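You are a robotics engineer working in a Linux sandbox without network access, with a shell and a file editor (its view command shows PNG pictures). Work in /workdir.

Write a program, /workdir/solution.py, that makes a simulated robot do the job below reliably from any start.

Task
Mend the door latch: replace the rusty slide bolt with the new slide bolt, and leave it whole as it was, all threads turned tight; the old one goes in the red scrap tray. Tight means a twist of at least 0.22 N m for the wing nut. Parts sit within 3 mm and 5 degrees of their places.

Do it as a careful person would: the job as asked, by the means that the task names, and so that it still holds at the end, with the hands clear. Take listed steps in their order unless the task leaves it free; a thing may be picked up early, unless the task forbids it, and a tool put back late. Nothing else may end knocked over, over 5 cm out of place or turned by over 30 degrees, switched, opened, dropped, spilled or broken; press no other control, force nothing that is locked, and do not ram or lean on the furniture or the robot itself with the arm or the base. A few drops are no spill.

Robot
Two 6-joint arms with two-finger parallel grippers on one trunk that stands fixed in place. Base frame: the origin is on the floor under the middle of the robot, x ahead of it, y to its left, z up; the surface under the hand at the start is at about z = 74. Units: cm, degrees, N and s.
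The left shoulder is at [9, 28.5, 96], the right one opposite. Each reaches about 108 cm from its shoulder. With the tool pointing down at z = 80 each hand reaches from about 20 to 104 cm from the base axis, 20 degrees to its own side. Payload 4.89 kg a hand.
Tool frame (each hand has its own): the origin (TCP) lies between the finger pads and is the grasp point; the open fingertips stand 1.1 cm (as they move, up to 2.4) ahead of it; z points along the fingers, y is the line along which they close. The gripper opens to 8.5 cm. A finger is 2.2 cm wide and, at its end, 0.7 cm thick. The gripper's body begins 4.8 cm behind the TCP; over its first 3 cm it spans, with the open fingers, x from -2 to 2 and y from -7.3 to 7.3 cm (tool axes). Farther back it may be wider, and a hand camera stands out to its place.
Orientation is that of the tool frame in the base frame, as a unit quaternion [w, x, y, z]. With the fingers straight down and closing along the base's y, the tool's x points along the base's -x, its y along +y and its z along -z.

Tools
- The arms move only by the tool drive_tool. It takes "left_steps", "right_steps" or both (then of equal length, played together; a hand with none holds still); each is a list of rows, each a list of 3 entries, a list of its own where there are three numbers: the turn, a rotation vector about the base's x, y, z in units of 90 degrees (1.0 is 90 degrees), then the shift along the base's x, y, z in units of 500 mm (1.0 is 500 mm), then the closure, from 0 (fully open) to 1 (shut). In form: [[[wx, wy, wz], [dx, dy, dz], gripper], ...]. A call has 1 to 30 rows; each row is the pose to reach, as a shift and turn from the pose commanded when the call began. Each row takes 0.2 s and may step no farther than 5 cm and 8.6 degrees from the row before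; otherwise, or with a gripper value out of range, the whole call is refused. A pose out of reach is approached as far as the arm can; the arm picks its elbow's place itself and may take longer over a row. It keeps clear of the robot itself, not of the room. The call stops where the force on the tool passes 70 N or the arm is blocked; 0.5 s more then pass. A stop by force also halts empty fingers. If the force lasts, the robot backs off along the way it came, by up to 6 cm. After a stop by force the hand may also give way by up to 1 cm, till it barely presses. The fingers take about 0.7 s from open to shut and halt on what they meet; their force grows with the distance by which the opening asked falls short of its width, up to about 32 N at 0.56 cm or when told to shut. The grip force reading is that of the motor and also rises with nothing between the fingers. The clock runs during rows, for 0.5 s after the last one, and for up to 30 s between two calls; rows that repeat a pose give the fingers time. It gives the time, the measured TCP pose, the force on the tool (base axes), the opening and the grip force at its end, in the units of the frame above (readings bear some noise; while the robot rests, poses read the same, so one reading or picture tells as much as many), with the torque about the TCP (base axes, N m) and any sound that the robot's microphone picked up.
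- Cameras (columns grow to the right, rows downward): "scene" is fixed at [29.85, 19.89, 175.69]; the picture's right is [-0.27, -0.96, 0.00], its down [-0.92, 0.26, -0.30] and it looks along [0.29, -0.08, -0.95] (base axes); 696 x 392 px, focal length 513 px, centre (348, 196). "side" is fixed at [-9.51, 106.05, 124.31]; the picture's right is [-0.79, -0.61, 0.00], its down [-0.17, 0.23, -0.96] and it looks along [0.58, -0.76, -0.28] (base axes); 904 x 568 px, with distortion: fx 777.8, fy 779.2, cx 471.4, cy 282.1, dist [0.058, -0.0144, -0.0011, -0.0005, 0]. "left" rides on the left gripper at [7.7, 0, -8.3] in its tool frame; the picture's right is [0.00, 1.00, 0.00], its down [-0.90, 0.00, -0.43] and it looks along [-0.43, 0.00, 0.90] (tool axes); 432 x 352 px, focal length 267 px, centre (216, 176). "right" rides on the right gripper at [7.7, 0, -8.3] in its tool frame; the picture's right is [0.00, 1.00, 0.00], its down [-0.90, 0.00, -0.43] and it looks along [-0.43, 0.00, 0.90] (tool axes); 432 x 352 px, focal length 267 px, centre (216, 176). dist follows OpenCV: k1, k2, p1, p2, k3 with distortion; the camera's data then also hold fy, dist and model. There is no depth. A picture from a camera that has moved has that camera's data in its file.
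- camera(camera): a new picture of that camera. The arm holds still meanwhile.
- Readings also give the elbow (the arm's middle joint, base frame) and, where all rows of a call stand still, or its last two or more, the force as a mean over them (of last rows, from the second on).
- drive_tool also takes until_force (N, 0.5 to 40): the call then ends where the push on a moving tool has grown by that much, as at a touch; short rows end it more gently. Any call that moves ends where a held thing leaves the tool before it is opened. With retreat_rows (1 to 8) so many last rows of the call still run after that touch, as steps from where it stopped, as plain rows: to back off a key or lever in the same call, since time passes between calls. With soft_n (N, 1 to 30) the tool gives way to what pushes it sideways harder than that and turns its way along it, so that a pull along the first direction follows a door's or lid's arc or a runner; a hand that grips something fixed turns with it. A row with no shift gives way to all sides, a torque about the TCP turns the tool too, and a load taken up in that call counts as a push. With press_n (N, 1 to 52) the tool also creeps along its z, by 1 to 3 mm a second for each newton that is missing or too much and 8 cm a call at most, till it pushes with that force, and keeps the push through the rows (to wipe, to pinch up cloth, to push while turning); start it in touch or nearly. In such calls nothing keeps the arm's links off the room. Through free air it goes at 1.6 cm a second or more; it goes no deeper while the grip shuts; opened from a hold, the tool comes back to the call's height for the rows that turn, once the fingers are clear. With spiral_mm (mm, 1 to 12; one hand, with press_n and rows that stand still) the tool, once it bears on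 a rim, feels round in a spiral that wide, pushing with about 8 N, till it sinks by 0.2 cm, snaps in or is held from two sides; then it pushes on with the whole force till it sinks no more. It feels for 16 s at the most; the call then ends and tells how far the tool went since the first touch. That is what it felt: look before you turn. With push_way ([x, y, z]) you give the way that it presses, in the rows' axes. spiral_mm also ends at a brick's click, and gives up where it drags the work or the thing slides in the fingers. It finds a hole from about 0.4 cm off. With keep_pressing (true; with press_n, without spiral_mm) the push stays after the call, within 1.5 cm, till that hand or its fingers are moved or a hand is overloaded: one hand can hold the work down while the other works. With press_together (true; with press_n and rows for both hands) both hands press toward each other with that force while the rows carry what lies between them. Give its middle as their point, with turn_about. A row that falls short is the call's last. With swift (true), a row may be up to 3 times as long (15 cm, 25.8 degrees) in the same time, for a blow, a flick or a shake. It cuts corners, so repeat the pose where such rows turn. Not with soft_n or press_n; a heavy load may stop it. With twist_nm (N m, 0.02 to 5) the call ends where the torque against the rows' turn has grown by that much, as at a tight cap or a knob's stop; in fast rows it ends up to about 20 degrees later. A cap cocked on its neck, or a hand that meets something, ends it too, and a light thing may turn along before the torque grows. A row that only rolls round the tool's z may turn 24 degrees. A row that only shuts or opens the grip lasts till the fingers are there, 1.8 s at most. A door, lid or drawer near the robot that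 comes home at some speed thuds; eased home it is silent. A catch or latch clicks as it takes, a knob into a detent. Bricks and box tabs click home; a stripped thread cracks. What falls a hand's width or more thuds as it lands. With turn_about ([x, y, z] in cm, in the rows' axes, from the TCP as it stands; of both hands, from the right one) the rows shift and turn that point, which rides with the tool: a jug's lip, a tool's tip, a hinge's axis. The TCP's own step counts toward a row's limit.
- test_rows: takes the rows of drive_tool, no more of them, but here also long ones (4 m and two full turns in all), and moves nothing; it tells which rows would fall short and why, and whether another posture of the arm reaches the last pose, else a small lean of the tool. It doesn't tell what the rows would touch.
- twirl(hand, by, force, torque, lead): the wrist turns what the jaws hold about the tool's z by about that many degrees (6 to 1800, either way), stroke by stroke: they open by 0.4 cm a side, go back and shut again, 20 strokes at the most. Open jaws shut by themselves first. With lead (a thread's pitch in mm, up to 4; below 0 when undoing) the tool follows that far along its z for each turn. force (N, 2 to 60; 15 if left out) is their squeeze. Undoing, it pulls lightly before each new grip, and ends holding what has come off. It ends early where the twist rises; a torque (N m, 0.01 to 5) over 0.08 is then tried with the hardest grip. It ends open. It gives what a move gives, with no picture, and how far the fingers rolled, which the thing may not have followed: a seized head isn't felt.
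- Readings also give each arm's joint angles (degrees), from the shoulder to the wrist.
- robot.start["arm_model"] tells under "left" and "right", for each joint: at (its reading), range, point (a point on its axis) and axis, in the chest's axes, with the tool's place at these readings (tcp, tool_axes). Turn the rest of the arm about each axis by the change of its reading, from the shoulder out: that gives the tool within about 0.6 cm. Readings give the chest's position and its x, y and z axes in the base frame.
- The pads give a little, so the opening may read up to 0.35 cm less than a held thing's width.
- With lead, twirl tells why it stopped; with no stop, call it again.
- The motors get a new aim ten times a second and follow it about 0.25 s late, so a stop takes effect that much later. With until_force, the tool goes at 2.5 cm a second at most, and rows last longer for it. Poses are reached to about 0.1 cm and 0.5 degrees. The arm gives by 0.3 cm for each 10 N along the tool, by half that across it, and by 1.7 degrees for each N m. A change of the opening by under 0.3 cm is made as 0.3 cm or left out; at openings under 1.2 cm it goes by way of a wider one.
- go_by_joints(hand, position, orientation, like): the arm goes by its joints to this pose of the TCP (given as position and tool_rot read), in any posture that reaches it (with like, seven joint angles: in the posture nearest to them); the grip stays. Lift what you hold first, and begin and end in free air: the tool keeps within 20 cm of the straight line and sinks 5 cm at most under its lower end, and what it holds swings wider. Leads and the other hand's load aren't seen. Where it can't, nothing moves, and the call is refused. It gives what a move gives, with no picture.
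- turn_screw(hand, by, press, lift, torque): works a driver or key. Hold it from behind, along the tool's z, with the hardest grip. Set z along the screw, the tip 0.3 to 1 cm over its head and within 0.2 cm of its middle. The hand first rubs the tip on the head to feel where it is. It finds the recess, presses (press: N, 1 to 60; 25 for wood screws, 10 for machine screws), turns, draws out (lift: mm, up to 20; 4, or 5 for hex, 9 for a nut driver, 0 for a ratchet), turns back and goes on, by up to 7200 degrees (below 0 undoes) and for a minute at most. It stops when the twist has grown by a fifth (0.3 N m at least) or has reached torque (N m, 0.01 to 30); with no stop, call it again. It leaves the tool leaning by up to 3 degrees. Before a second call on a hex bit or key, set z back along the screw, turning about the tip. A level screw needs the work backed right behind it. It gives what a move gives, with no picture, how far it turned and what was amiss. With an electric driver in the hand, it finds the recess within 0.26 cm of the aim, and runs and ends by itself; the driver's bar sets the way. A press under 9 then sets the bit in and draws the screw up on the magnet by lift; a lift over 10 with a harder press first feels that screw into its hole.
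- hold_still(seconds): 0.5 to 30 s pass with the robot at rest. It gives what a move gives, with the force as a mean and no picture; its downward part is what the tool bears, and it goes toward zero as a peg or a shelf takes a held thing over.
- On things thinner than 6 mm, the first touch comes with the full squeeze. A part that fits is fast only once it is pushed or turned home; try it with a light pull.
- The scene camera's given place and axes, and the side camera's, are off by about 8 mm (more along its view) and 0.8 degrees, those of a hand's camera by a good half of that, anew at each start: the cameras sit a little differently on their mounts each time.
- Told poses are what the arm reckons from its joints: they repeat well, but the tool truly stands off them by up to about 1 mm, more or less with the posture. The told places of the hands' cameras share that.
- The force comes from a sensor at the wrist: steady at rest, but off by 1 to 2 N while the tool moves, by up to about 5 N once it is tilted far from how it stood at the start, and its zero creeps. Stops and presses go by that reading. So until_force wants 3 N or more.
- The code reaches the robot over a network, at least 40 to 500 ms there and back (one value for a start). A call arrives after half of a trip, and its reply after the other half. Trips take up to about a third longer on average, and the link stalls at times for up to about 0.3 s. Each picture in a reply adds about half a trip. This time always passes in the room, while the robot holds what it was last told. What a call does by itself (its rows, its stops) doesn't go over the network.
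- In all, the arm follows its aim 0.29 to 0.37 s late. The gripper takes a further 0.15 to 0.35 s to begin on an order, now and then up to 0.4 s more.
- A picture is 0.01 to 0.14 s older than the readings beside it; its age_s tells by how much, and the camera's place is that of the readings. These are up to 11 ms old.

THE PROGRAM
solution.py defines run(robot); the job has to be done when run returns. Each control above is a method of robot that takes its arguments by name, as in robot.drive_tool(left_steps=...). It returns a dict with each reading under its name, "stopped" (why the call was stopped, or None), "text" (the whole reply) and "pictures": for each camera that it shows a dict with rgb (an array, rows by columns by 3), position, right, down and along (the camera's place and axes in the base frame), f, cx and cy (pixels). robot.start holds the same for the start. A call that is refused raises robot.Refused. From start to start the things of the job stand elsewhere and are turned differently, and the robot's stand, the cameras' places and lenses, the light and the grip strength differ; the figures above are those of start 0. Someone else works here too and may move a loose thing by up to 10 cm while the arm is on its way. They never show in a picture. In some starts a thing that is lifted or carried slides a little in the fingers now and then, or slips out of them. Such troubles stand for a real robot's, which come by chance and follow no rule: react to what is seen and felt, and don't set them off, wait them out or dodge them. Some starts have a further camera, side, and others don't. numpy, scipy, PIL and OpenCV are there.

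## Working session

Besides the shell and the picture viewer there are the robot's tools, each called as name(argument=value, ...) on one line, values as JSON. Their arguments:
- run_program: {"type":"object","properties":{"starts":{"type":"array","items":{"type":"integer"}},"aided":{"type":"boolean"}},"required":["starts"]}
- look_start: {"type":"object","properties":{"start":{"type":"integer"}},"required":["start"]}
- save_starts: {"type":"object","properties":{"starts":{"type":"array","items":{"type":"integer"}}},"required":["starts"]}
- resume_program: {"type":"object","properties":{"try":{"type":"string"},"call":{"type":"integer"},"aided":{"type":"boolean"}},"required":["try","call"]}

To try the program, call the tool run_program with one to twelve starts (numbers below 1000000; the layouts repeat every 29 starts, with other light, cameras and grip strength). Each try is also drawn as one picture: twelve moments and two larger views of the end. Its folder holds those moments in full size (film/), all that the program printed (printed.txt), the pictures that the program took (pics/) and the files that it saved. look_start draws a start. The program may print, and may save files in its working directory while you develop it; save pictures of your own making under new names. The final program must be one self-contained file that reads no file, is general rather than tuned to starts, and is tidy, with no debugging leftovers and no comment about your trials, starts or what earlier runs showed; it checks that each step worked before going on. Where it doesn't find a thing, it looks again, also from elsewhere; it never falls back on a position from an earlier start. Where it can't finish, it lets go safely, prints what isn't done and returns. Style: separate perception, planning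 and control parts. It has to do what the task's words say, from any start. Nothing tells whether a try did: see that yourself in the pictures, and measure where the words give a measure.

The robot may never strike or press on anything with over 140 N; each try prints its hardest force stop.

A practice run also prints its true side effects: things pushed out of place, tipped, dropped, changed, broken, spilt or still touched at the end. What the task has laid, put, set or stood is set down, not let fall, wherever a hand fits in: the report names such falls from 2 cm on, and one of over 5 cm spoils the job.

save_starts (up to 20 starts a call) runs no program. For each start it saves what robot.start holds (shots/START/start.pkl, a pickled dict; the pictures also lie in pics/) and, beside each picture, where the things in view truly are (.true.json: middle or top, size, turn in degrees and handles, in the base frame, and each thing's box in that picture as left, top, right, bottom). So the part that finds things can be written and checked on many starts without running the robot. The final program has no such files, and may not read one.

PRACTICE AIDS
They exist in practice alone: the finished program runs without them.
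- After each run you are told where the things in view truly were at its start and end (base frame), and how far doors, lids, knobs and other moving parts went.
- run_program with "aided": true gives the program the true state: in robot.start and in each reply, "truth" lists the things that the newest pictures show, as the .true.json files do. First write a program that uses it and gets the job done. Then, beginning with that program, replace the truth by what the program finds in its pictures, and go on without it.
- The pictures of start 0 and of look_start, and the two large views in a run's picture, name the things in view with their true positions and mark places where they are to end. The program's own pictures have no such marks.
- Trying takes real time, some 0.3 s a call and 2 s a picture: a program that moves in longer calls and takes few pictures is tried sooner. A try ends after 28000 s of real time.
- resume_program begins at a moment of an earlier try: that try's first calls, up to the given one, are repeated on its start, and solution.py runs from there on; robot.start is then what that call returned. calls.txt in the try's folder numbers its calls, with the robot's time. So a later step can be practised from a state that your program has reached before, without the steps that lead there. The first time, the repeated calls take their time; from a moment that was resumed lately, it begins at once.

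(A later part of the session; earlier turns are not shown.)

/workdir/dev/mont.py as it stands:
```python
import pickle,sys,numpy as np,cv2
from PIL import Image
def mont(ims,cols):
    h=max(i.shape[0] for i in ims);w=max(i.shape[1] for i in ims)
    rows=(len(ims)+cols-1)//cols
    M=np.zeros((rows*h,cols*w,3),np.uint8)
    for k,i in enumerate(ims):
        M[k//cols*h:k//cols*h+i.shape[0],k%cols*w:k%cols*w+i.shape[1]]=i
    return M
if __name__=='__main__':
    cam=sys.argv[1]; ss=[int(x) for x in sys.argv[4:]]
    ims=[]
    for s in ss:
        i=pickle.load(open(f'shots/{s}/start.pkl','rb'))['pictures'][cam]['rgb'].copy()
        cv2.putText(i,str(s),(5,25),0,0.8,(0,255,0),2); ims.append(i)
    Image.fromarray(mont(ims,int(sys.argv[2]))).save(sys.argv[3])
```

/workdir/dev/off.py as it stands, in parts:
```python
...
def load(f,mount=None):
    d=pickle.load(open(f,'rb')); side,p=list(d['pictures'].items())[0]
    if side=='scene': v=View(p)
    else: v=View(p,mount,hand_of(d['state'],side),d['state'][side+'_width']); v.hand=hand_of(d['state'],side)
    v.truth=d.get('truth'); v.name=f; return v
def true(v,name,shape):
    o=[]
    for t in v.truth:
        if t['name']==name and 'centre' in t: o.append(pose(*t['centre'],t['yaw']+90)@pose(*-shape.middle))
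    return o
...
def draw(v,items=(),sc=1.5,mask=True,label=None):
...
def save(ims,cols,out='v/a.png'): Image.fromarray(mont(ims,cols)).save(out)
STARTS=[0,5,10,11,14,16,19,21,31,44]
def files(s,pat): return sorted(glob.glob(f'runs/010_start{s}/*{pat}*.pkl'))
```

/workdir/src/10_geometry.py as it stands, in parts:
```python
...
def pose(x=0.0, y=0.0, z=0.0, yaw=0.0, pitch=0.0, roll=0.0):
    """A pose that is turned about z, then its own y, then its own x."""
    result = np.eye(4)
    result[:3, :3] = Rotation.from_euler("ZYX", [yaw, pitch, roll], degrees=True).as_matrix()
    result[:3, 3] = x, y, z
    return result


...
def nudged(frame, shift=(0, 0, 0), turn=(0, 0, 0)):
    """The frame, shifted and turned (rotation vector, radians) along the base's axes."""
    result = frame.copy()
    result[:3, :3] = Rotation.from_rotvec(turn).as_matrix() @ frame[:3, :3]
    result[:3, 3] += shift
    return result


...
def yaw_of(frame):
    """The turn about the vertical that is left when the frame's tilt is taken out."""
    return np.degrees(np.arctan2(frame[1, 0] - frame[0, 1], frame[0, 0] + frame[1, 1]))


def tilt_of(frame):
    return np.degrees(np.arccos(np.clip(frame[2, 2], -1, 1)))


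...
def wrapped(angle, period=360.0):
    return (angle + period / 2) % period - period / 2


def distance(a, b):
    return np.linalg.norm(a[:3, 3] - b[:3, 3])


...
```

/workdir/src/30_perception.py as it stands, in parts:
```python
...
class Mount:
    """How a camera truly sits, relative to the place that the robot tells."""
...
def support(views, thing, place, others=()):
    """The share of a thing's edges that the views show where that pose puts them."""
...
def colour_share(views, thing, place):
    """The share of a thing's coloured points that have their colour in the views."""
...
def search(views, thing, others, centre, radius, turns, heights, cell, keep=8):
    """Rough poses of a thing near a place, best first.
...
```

```bash
cd /workdir; cat >> dev/off.py <<'E'
def mounts(s):
    M=pickle.load(open('dev/mounts.pkl','rb')); o={}
    for side in 'lr': o[side]=Mount(); o[side].error=M[s,side][0]; o[side].latch=M[s,side][1]
    return o
def ld(s,pat,i=0):
    f=files(s,pat)[i]; return load(f,mounts(s).get(f[-5]))
def err(P,T,sym=360):
    return '[%.2f %.2f %.2f y%.1f t%.1f]'%(*(P[:3,3]-T[:3,3]),wrapped(yaw_of(P)-yaw_of(T),sym),tilt_of(P))
E
cat > /tmp/t.py <<'E'
exec(open('dev/off.py').read())
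K=Kit()
for s in STARTS:
    K.board.pose=mounts(s)['l'].latch; B=K.new_bolt
    T=true(ld(s,'newhigh'),'new slide bolt',B.shape)[0]
    print(s)
    for pat,cell,rad in (('park_s',0.4,32),('park_l',0.3,32),('newhigh',0.25,20)):
        v=ld(s,pat); t0=time.time()
        c=search([v],B,[K.board] if pat!='park_s' else [],(62,18) if rad>20 else T[:2,3]+3,rad,[pose(yaw=a) for a in range(-180,180,2)],(TABLE,TABLE),cell,keep=6)
        r=[]
        for P in c:
            P=fit([v],B,P,[K.board],FLAT,(4,3,2,2)); r.append((support([v],B,P,[K.board]),P))
        r.sort(key=lambda x:-x[0]); print('  ',pat,' '.join('%.2f%s'%(a,err(P,T)) for a,P in r[:3]),'%.1fs'%(time.time()-t0))
    o=''
    for pat in('newlow','newpre'):
        v=ld(s,pat); P=fit([v],B,nudged(T,(.2,-.2,0),(0,0,.02)),[K.board],FLAT); o+=' %s %.2f%s'%(pat,support([v],B,P),err(P,T))
    print('  ',o)
    R=K.tray; v=ld(s,'park_s'); c=search([v],R,[],(65,-20),35,[pose(yaw=a) for a in range(-90,90,5)],(TABLE,TABLE),0.6,keep=2); T=true(ld(s,'oldlaid'),'red scrap tray',R.shape)[0]@pose(yaw=90)
    v=ld(s,'oldlaid'); P=fit([v],R,nudged(T,(.5,-.5,0),(0,0,.04)),[],FLAT)
    print('   tray',err(c[0],T,180),'%.2f'%support([v],R,P),err(P,T,180),'%.2f'%colour_share([v],R,P))
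E
python /tmp/t.py
```

```text
0
   park_s 0.75[-1.41 -0.89 -0.00 y-0.6 t0.0] 0.66[-1.23 -0.83 0.00 y179.5 t0.0] 0.62[-1.23 -0.83 0.00 y179.5 t0.0] 0.4s
   park_l 0.71[0.28 0.11 -0.00 y-0.1 t0.0] 0.47[0.24 0.15 -0.00 y-179.6 t0.0] 0.28[-6.29 -2.37 0.00 y180.0 t0.0] 0.4s
   newhigh 0.81[-0.05 0.10 0.00 y0.0 t0.0] 0.68[1.38 0.65 0.00 y-180.0 t0.0] 0.63[-0.50 -0.07 0.00 y-180.0 t0.0] 0.4s
    newlow 0.76[0.02 0.10 0.00 y0.2 t0.0] newpre 0.78[0.05 0.07 0.00 y0.1 t0.0]
   tray [-1.30 -0.70 0.00 y-90.0 t0.0] 0.06 [1.35 -0.25 0.00 y4.3 t0.0] 0.50
5
   park_s 0.69[-0.07 -1.86 -0.00 y-0.9 t0.0] 0.58[-0.27 -1.68 -0.00 y179.2 t0.0] 0.55[34.75 -7.73 0.00 y131.1 t0.0] 0.3s
   park_l 0.28[-15.26 55.34 0.00 y44.6 t0.0] 0.27[-15.03 55.34 -0.00 y-135.4 t0.0] 0.26[-23.12 47.23 -0.00 y-44.6 t0.0] 0.4s
   newhigh 0.75[-0.06 0.12 0.00 y-0.5 t0.0] 0.61[-0.35 0.43 -0.00 y179.6 t0.0] 0.58[0.36 -0.30 -0.00 y179.5 t0.0] 0.3s
    newlow 0.82[0.09 -0.05 -0.00 y-0.4 t0.0] newpre 0.88[0.07 -0.08 -0.00 y-0.5 t0.0]
   tray [-0.30 -2.30 0.00 y-90.0 t0.0] 0.05 [0.92 -0.51 0.00 y0.2 t0.0] 0.50
10
   park_s 0.64[0.90 -0.74 -0.00 y0.9 t0.0] 0.54[1.00 -0.75 -0.00 y-179.1 t0.0] 0.46[16.55 -31.57 0.00 y-83.4 t0.0] 0.3s
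   park_l 0.14[-10.32 6.89 0.00 y-42.9 t0.0] 0.13[-12.70 5.75 0.00 y136.3 t0.0] 0.12[-13.75 3.94 -0.00 y149.7 t0.0] 0.4s
   newhigh 0.76[-0.14 0.08 0.00 y0.1 t0.0] 0.51[0.38 0.01 0.00 y-179.9 t0.0] 0.41[22.48 -10.95 -0.00 y6.0 t0.0] 0.3s
    newlow 0.80[0.02 0.02 0.00 y0.1 t0.0] newpre 0.79[0.05 0.02 0.00 y0.1 t0.0]
   tray [0.50 -0.70 0.00 y-90.0 t0.0] 0.05 [1.16 -0.32 -0.00 y3.8 t0.0] 0.50
11
   park_s 0.66[-1.12 -0.98 0.00 y1.2 t0.0] 0.56[-0.61 -0.55 0.00 y-178.7 t0.0] 0.51[2.11 -25.98 -0.00 y52.6 t0.0] 0.3s
   park_l 0.58[0.61 0.24 -0.00 y0.4 t0.0] 0.27[-31.69 12.11 0.00 y-128.8 t0.0] 0.26[-31.68 3.97 0.00 y50.9 t0.0] 0.3s
   newhigh 0.85[0.03 -0.07 0.00 y0.3 t0.0] 0.67[-0.53 -0.54 0.00 y-179.7 t0.0] 0.63[0.32 0.16 0.00 y-179.8 t0.0] 0.3s
    newlow 0.78[0.07 0.00 0.00 y0.4 t0.0] newpre 0.85[0.10 0.01 0.00 y0.4 t0.0]
   tray [-0.50 -0.10 0.00 y-90.0 t0.0] 0.06 [1.31 -0.32 0.00 y4.7 t0.0] 0.50
14
   park_s 0.72[-0.24 -0.85 -0.00 y-0.2 t0.0] 0.58[-0.21 -0.78 0.00 y180.0 t0.0] 0.53[-0.62 -1.50 -0.00 y180.0 t0.0] 0.4s
   park_l 0.64[-0.08 -0.18 0.00 y0.2 t0.0] 0.26[4.53 7.90 0.00 y-1.3 t0.0] 0.25[5.72 10.18 0.00 y179.6 t0.0] 0.3s
   newhigh 0.78[-0.06 0.02 0.00 y0.1 t0.0] 0.65[0.57 1.17 0.00 y-179.9 t0.0] 0.64[0.14 0.39 0.00 y-179.8 t0.0] 0.3s
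    newlow 0.76[-0.07 0.06 0.00 y0.2 t0.0] newpre 0.74[-0.00 0.19 0.00 y0.1 t0.0]
   tray [-0.50 -0.70 0.00 y-90.0 t0.0] 0.08 [1.48 -0.26 0.00 y4.3 t0.0] 0.50
16
   park_s 0.68[-0.11 1.03 -0.00 y0.1 t0.0] 0.65[23.14 -10.94 -0.00 y-172.7 t0.0] 0.65[22.30 -6.73 0.00 y-172.7 t0.0] 0.3s
   park_l 0.44[-30.68 21.18 0.00 y176.3 t0.0] 0.26[-33.84 11.33 -0.00 y176.5 t0.0] 0.25[-33.90 20.00 -0.00 y-3.7 t0.0] 0.3s
   newhigh 0.75[0.05 0.13 -0.00 y0.3 t0.0] 0.61[0.07 -0.11 -0.00 y-179.7 t0.0] 0.49[22.40 -7.32 0.00 y-172.6 t0.0] 0.3s
    newlow 0.84[0.07 0.13 0.00 y0.4 t0.0] newpre 0.08[-0.09 -0.18 0.00 y2.5 t0.0]
   tray [-0.50 0.90 0.00 y-90.0 t0.0] 0.06 [1.35 -0.29 0.00 y4.8 t0.0] 0.50
19
   park_s 0.63[1.88 1.78 -0.00 y0.1 t0.0] 0.56[1.83 1.83 -0.00 y-179.9 t0.0] 0.55[3.05 -38.44 0.00 y-51.1 t0.0] 0.4s
   park_l 0.35[-4.27 3.70 0.00 y-178.9 t0.0] 0.35[-59.71 -1.46 0.00 y130.3 t0.0] 0.34[-4.62 3.99 0.00 y-179.0 t0.0] 0.4s
   newhigh 0.74[0.13 -0.11 -0.00 y0.5 t0.0] 0.61[-0.30 0.27 -0.00 y-179.5 t0.0] 0.57[0.50 -0.43 -0.00 y-179.5 t0.0] 0.3s
    newlow 0.85[0.14 -0.14 -0.00 y0.5 t0.0] newpre 0.81[0.14 -0.15 0.00 y0.5 t0.0]
   tray [0.30 1.90 0.00 y-90.0 t0.0] 0.05 [0.76 -0.45 0.00 y-0.8 t0.0] 0.50
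21
   park_s 0.49[43.34 -22.16 0.00 y124.3 t0.0] 0.44[42.87 -19.94 -0.00 y-56.3 t0.0] 0.38[42.36 -13.15 0.00 y-67.4 t0.0] 0.3s
   park_l 0.76[-0.03 -0.07 -0.00 y0.1 t0.0] 0.51[0.37 -0.25 0.00 y-179.8 t0.0] 0.43[46.26 8.79 -0.00 y33.6 t0.0] 0.3s
   newhigh 0.83[-0.02 -0.05 0.00 y0.0 t0.0] 0.61[0.27 -0.18 0.00 y-179.9 t0.0] 0.40[5.71 -2.59 0.00 y-179.8 t0.0] 0.3s
    newlow 0.88[0.16 -0.16 -0.00 y0.2 t0.0] newpre 0.90[0.15 -0.19 0.00 y0.1 t0.0]
   tray [-1.10 0.50 0.00 y-90.0 t0.0] 0.07 [1.16 -0.27 0.00 y3.0 t0.0] 0.50
31
   park_s 0.51[40.31 -18.95 0.00 y2.1 t0.0] 0.46[36.46 -11.82 0.00 y-177.9 t0.0] 0.46[36.41 -11.07 -0.00 y2.0 t0.0] 0.3s
   park_l 0.50[-0.24 4.20 0.00 y0.1 t0.0] 0.47[-0.28 5.17 0.00 y0.1 t0.0] 0.39[-0.28 5.27 0.00 y-179.9 t0.0] 0.4s
   newhigh 0.78[-0.02 0.13 -0.00 y0.1 t0.0] 0.65[0.02 -0.92 -0.00 y-179.8 t0.0] 0.59[-0.03 0.60 -0.00 y-179.9 t0.0] 0.3s
    newlow 0.82[0.02 0.07 0.00 y0.1 t0.0] newpre 0.80[-0.02 -0.10 0.00 y-0.0 t0.0]
   tray [-0.70 1.70 0.00 y-90.0 t0.0] 0.06 [1.31 -0.29 0.00 y4.5 t0.0] 0.50
44
   park_s 0.65[0.20 2.63 -0.00 y-0.4 t0.0] 0.58[39.19 -12.18 -0.00 y-51.3 t0.0] 0.57[42.20 -16.13 -0.00 y126.8 t0.0] 0.3s
   park_l 0.38[-5.06 39.17 0.00 y40.3 t0.0] 0.38[20.22 39.37 -0.00 y-139.3 t0.0] 0.37[12.12 39.28 0.00 y40.5 t0.0] 0.4s
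   newhigh 0.76[-0.12 0.12 0.00 y-0.0 t0.0] 0.62[-0.40 0.36 -0.00 y180.0 t0.0] 0.58[0.38 -0.30 -0.00 y180.0 t0.0] 0.4s
    newlow 0.82[-0.03 -0.02 0.00 y0.1 t0.0] newpre 0.72[0.28 -0.27 -0.00 y0.1 t0.0]
   tray [-0.30 3.10 0.00 y-90.0 t0.0] 0.07 [1.05 -0.46 0.00 y2.9 t0.0] 0.50
```

```bash
cd /workdir; cat > /tmp/t.py <<'E'
exec(open('dev/off.py').read())
K=Kit(); ims=[]
def one(s,pat,th,name,i=0,crop=None,sc=2):
    v=ld(s,pat,i); Ts=true(v,name,th.shape); T=min(Ts,key=lambda T:distance(T,v.hand))
    im=draw(v,[(th,T)],sc=sc)
    if crop: x,y=crop; im=im[int(y*sc):int(y*sc)+480,int(x*sc):int(x*sc)+480]
    else: im=cv2.resize(im,(480,480*352//432),interpolation=cv2.INTER_AREA)
    ims.append(im)
one(44,'newpre',K.new_bolt,'new slide bolt',crop=(100,0))
one(21,'newlow',K.new_bolt,'new slide bolt',crop=(140,0),sc=3)
one(14,'newpre',K.new_bolt,'new slide bolt',crop=(130,150),sc=3)
one(14,'oldlaid',K.tray,'red scrap tray',sc=1.2)
one(14,'nutover',K.nuts[0],'wing nut',crop=(155,170),sc=4)
one(14,'nutfind',K.nuts[0],'wing nut',crop=(155,120),sc=4)
one(19,'coverover',K.cover,'latch cover',sc=1.2)
one(19,'newover',K.new_bolt,'new slide bolt',crop=(100,110))
save(ims,4)
E
python /tmp/t.py
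```

```text
(no output)
```

View /workdir/v/a.png

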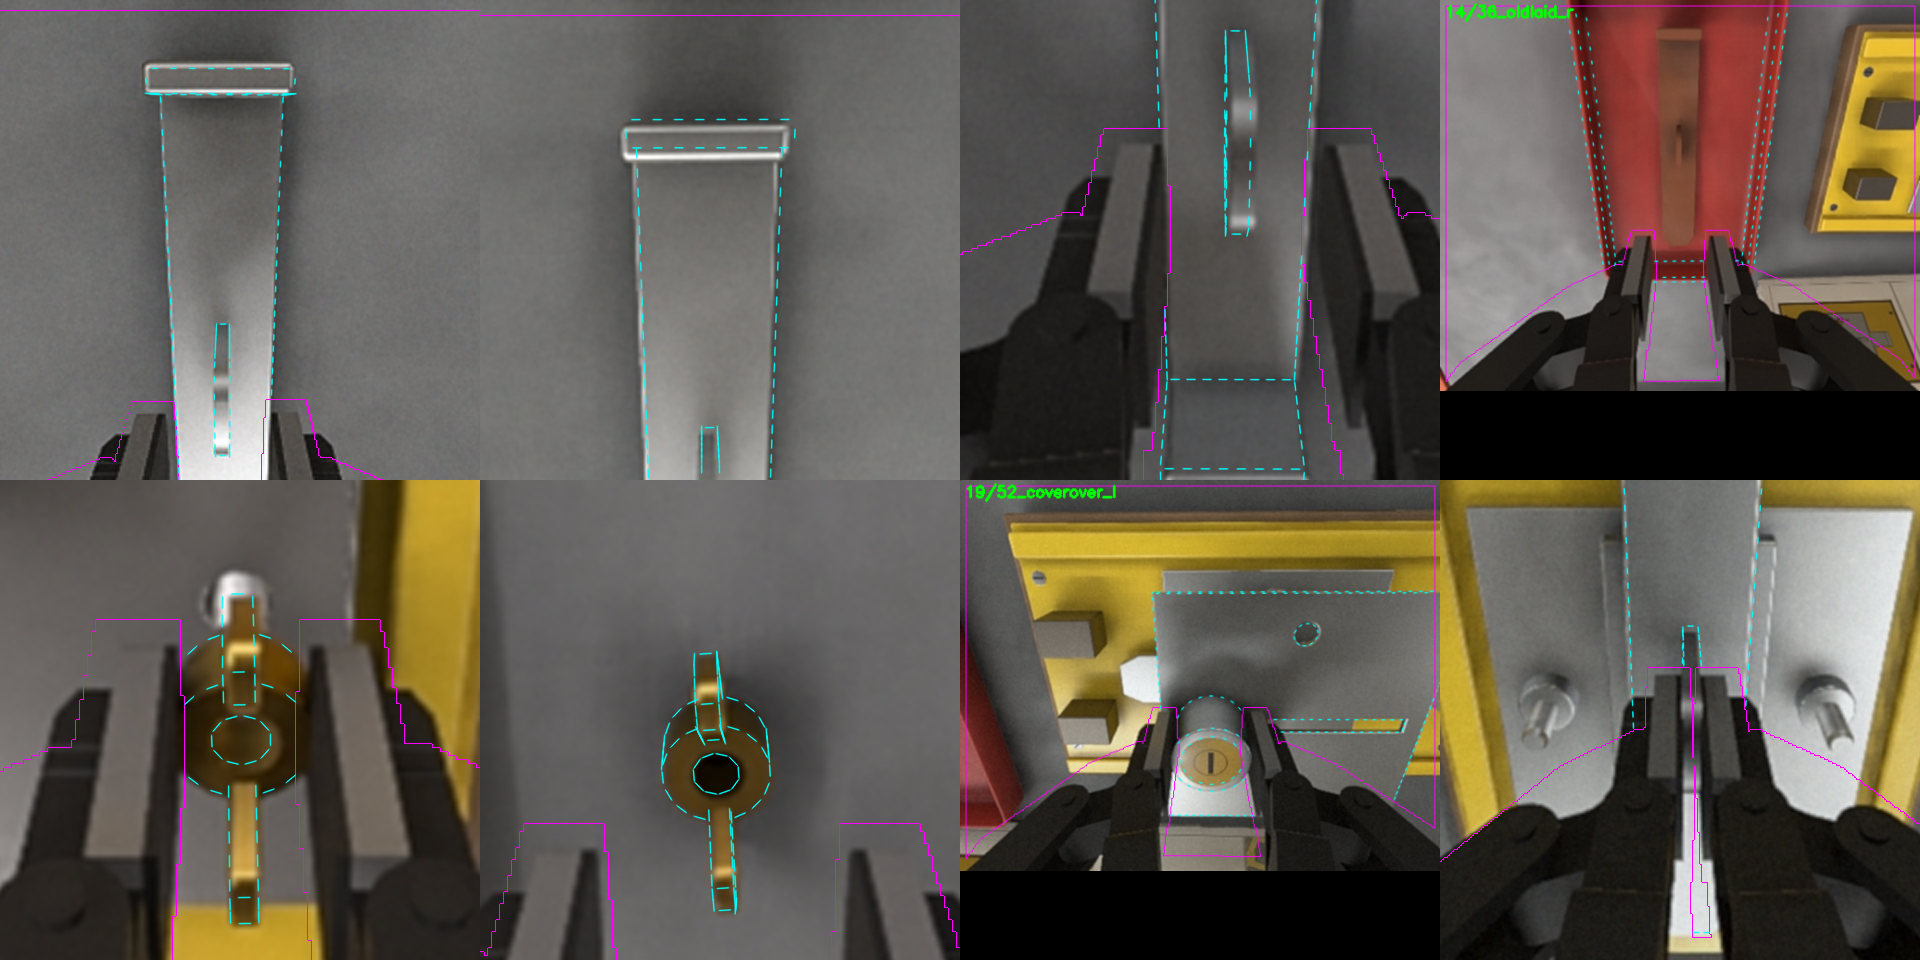

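```bash
cd /workdir; ls; ls src dev; cat src/00_head.py src/10_geometry.py
```

```text
dev
pics
runs
shots
solution.py
src
start0
v
dev:
aided1.py
crop.py
dims.json
lib0.py
lib1.py
mfit.py
mfit2.py
mont.py
mounts.pkl
off.py
pk.py
summ.py
tl.py

src:
00_head.py
10_geometry.py
20_models.py
30_perception.py
"""Mend the door latch: swap the rusty slide bolt for the new one.

Parts of this file: geometry, models, perception, planning, control, the job.
Units are cm, degrees, N and N m; poses are 4 x 4 matrices in the base frame.
"""
import itertools

import cv2
import numpy as np
from scipy.spatial.transform import Rotation


# ---------------------------------------------------------------------------
# Geometry
# ---------------------------------------------------------------------------

def pose(x=0.0, y=0.0, z=0.0, yaw=0.0, pitch=0.0, roll=0.0):
    """A pose that is turned about z, then its own y, then its own x."""
    result = np.eye(4)
    result[:3, :3] = Rotation.from_euler("ZYX", [yaw, pitch, roll], degrees=True).as_matrix()
    result[:3, 3] = x, y, z
    return result


def inverse(frame):
    result = np.eye(4)
    result[:3, :3] = frame[:3, :3].T
    result[:3, 3] = -frame[:3, :3].T @ frame[:3, 3]
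    return result


def transform(frame, points):
    return np.asarray(points, float) @ frame[:3, :3].T + frame[:3, 3]


def nudged(frame, shift=(0, 0, 0), turn=(0, 0, 0)):
    """The frame, shifted and turned (rotation vector, radians) along the base's axes."""
    result = frame.copy()
    result[:3, :3] = Rotation.from_rotvec(turn).as_matrix() @ frame[:3, :3]
    result[:3, 3] += shift
    return result


def raised(frame, height):
    return nudged(frame, (0, 0, height))


def yaw_of(frame):
    """The turn about the vertical that is left when the frame's tilt is taken out."""
    return np.degrees(np.arctan2(frame[1, 0] - frame[0, 1], frame[0, 0] + frame[1, 1]))


def tilt_of(frame):
    return np.degrees(np.arccos(np.clip(frame[2, 2], -1, 1)))


def levelled(frame, z):
    return pose(frame[0, 3], frame[1, 3], z, yaw_of(frame))


def wrapped(angle, period=360.0):
    return (angle + period / 2) % period - period / 2


def distance(a, b):
    return np.linalg.norm(a[:3, 3] - b[:3, 3])


def angle_between(a, b):
    return np.degrees(Rotation.from_matrix(a[:3, :3].T @ b[:3, :3]).magnitude())


def rectangle(x0, x1, y0, y1):
    return np.array([(x0, y0), (x1, y0), (x1, y1), (x0, y1)], float)


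def circle(x, y, radius, corners=16):
    """A polygon whose sides touch the circle at their middles."""
    angles = (np.arange(corners) + 0.5) * 2 * np.pi / corners
    return np.c_[np.cos(angles), np.sin(angles)] * radius / np.cos(np.pi / corners) + (x, y)


def ring(outline, level, axis=2):
    """A flat outline, set at a level along one axis."""
    return np.insert(np.asarray(outline, float), axis, level, axis=1)


class Solid:
    """A convex body between two rings of corners.

    Its edges are rows of (start, end, normal of one face, normal of the other face).
    """

    def __init__(self, first, second):
        self.corners = np.vstack([first, second])
        middle = self.corners.mean(0)
        count = len(first)

        def plane(a, b, c):
            normal = np.cross(b - a, c - a)
            normal *= np.sign(normal @ (a - middle)) / np.linalg.norm(normal)
            return np.append(normal, normal @ a)

        caps = [plane(r[0], r[count // 3], r[2 * count // 3]) for r in (first, second)]
        sides = [plane(first[i - 1], first[i], second[i]) for i in range(count)]
        self.planes = np.array(caps + sides)
        self.edges = []
        for i, side in enumerate(sides):
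            self.edges += [(first[i - 1], first[i], caps[0][:3], side[:3]),
                           (second[i - 1], second[i], caps[1][:3], side[:3]),
                           (first[i], second[i], side[:3], sides[(i + 1) % count][:3])]


def prism(outline, low, high, axis=2):
    return Solid(ring(outline, low, axis), ring(outline, high, axis))


def box(x0, x1, y0, y1, z0, z1):
    return prism(rectangle(x0, x1, y0, y1), z0, z1)


def mark(outline, level, axis=2, facing=1):
    """The edges of a hole or a patch of colour on a flat face."""
    corners, normal = ring(outline, level, axis), np.eye(3)[axis] * facing
    return [(corners[i - 1], corners[i], normal, normal) for i in range(len(corners))]


class Shape:
    """A rigid thing made of convex solids, with points spread along its edges."""

    def __init__(self, solids, marks=(), spacing=0.4):
        self.solids = solids
        self.corners = np.vstack([solid.corners for solid in solids])
        self.middle = (self.corners.min(0) + self.corners.max(0)) / 2
        self.radius = np.linalg.norm(self.corners - self.middle, axis=1).max()
        self.planes = np.vstack([solid.planes for solid in solids])
        self.first_planes = np.cumsum([0] + [len(solid.planes) for solid in solids[:-1]])
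        rows = []
        for start, end, one, other in [e for solid in solids for e in solid.edges] + list(marks):
            length = np.linalg.norm(end - start)
            count = max(1, round(length / spacing))
            rounded = 0.75 < one @ other < 0.9999
            for share in (np.arange(count) + 0.5) / count:
                rows.append([*(start + share * (end - start)), *(end - start) / length,
                             *one, *other, rounded, min(1, length / count / spacing)])
        rows = np.array(rows)
        self.points, self.tangents = rows[:, 0:3], rows[:, 3:6]
        self.one, self.other = rows[:, 6:9], rows[:, 9:12]
        self.rounded, self.weights = rows[:, 12] > 0, rows[:, 13]

    def facing(self, eye):
        """Which edge points show from the eye; a rounded side shows only as an outline."""
        sight = eye - self.points
        one, other = (sight * self.one).sum(1) > 0, (sight * self.other).sum(1) > 0
        return np.where(self.rounded, one ^ other, one | other)

    def hides(self, eye, points, margin=-0.02):
        """Which points lie behind or in this shape, grown by the margin."""
        room = self.planes[:, 3] + margin - self.planes[:, :3] @ eye
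        pace = (points - eye) @ self.planes[:, :3].T
        reached = room / np.where(np.abs(pace) < 1e-9, 1e-9, pace)
        enters = np.maximum.reduceat(np.where(pace <= -1e-9, reached, 0), self.first_planes, 1)
        leaves = np.minimum.reduceat(np.where(pace > -1e-9, reached, 1), self.first_planes, 1)
        return (enters < np.minimum(leaves, 1)).any(1)
```

```bash
cd /workdir; cat src/20_models.py
```

```text
# ---------------------------------------------------------------------------
# Models: what the things and the gripper look like
#
# Each thing's origin is in the middle of its underside.  As assembled, x runs
# from stud to stud and y along the bolt, from its nose to its tab.
# ---------------------------------------------------------------------------

TABLE = 74.0
STUD_OFFSET = 4.4
STUD_TOP = 5.0
BOLT_SEAT = 2.6
COVER_SEAT = 3.4
NUT_SEAT = 3.68
THREAD_START = 4.48
THREAD_PITCH = 0.125
CYLINDER_Y = -3.75
LUG_Y = 1.34


def board_parts():
    solids = [box(-8.6, 8.6, -14.3, 14.3, 0, 2.0), box(-8.05, 8.05, -14.1, 14.1, 2.0, 2.4),
              box(-6.05, 6.05, -6.05, 6.05, 2.4, BOLT_SEAT)]
    marks = []
    for side in (-1, 1):
        solids += [box(side * 6.87, side * 8.1, -14.07, 14.07, 2.0, 2.75),
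                   box(side * 1.72, side * 2.38, -5.36, 5.36, BOLT_SEAT, 3.33),
                   box(side * 1.97, side * 4.0, -12.7, -9.8, 2.4, 4.6),
                   prism(circle(side * STUD_OFFSET, 0, 0.86, 12), BOLT_SEAT, COVER_SEAT),
                   prism(circle(side * STUD_OFFSET, 0, 0.35, 10), COVER_SEAT, STUD_TOP)]
        for end in (-1, 1):
            marks += mark(circle(side * 5.82, end * 13.15, 0.37, 8), 2.42)
    return solids, marks


def cover_parts(z=0.0):
    face, top = z + 0.29, z + 2.7
    solids = [box(-6.03, 6.03, -6.03, 6.03, z, face),
              prism(circle(0, CYLINDER_Y, 1.59, 20), face, top)]
    marks = mark(circle(0, CYLINDER_Y, 1.2), top) + mark(rectangle(-0.35, 0.35, -1, 5.15), face)
    for side in (-1, 1):
        marks += mark(circle(side * STUD_OFFSET, 0, 0.46, 10), face)
    return solids, marks


def shut_latch_shape():
    (board, screws), (cover, holes) = board_parts(), cover_parts(COVER_SEAT)
    return Shape(board + cover, screws + holes, spacing=0.6)


def bolt_shape():
    half_bar = [(0.98, -9.75), (1.6, -8.6), (1.6, 9.75)]
    half_lug = [(1.48, 0.6), (1.48, 3.08), (1.36, 3.54), (1.02, 3.88), (0.56, 4.0)]
    bar = half_bar + [(-x, y) for x, y in half_bar[::-1]]
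    lug = np.array(half_lug + [(-y, z) for y, z in half_lug[::-1]]) + (LUG_Y, 0)
    solids = [prism(bar, 0, 0.6), box(-1.6, 1.6, 9.27, 9.75, 0.6, 3.2), prism(lug, -0.2, 0.2, 0)]
    hole = circle(LUG_Y, 2.72, 0.56, 8)
    return Shape(solids, mark(hole, 0.2, 0, 1) + mark(hole, -0.2, 0, -1))


def nut_shape():
    wing = np.array([(0.6, 0.15), (0.9, 0.15), (2.1, 1.2), (2.1, 1.55), (1.76, 2.2),
                     (1.35, 2.2), (0.6, 1.06)])
    solids = [prism(circle(0, 0, 0.84), 0, 1.06)]
    solids += [prism(wing * (side, 1), -0.165, 0.165, 0) for side in (-1, 1)]
    bore = circle(0, 0, 0.35, 10)
    return Shape(solids, mark(bore, 1.06) + mark(bore, 0, 2, -1), spacing=0.25)


def tray_shape():
    solids = [box(-13, 13, -7.5, 7.5, 0, 0.4)]
    for side in (-1, 1):
        solids += [box(-13, 13, side * 6.9, side * 7.5, 0.4, 3),
                   box(side * 12.4, side * 13, -6.9, 6.9, 0.4, 3)]
    return Shape(solids, spacing=1.0)


def gripper_shape(opening):
    """The gripper in the hand's frame: z up along the fingers, y the way they close."""
    tip = -np.interp(opening, [1.7, 3.0, 4.2, 6.5, 8.5], [2.36, 2.30, 2.16, 1.75, 1.05])
    inner = opening / 2
    solids = [box(-2.0, 2.0, -4.5, 4.5, 4.8, 9.0)]
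    for side in (-1, 1):
        link = np.array([(inner + 0.1, tip + 3.9), (inner + 0.9, tip + 2.7),
                         (inner + 2.2, tip + 3.7), (inner + 4.0, tip + 6.3), (inner + 4.0, 7.5),
                         (inner + 0.1, 7.5)])
        solids += [box(-1.1, 1.1, side * inner, side * (inner + 0.75), tip, tip + 3.9),
                   prism(link * (side, 1), -1.4, 1.4, 0)]
    return Shape(solids, spacing=0.6)


def patch(xs, ys, z):
    return np.array([(x, y, z) for x in xs for y in ys], float)


class Thing:
    """A thing of the job: its shape, some points of a telling colour, and where it is."""

    def __init__(self, name, shape, colour, coloured_points):
        self.name, self.shape = name, shape
        self.colour, self.coloured_points = colour, coloured_points
        self.pose = None

    @property
    def middle(self):
        return transform(self.pose, self.shape.middle)


class Kit:
    """All things of the job."""

    def __init__(self):
        paint = patch((-6, -4.5, 4.5, 6), (-8, 7.5, 10, 12.5), 2.4)
        bar = patch((-0.9, 0.9), (-8, -6, -4, -2, 4.5, 6.5), 0.6)
        brass = np.vstack([patch((-0.6, 0.6), (0,), 1.06), patch((0,), (-1.4, 1.4), 1.4)])
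        self.shut_latch = Thing("latch", shut_latch_shape(), "yellow", paint)
        self.board = Thing("latch", Shape(*board_parts(), spacing=0.6), "yellow", paint)
        self.cover = Thing("cover", Shape(*cover_parts()), "brass",
                           ring(circle(0, CYLINDER_Y, 0.8, 8), 2.7))
        self.old_bolt = Thing("rusty bolt", bolt_shape(), "rust", bar)
        self.new_bolt = Thing("new bolt", bolt_shape(), "grey", bar)
        self.nuts = [Thing("wing nut", nut_shape(), "brass", brass) for _ in range(2)]
        self.tray = Thing("tray", tray_shape(), "red", patch((-11, -4, 4, 11), (-5.5, 5.5), 0.4))

    def besides(self, thing=None):
        """The other things whose places are known."""
        things = [self.board, self.cover, self.old_bolt, self.new_bolt, self.tray, *self.nuts]
        return [other for other in things if other is not thing and other.pose is not None]
```

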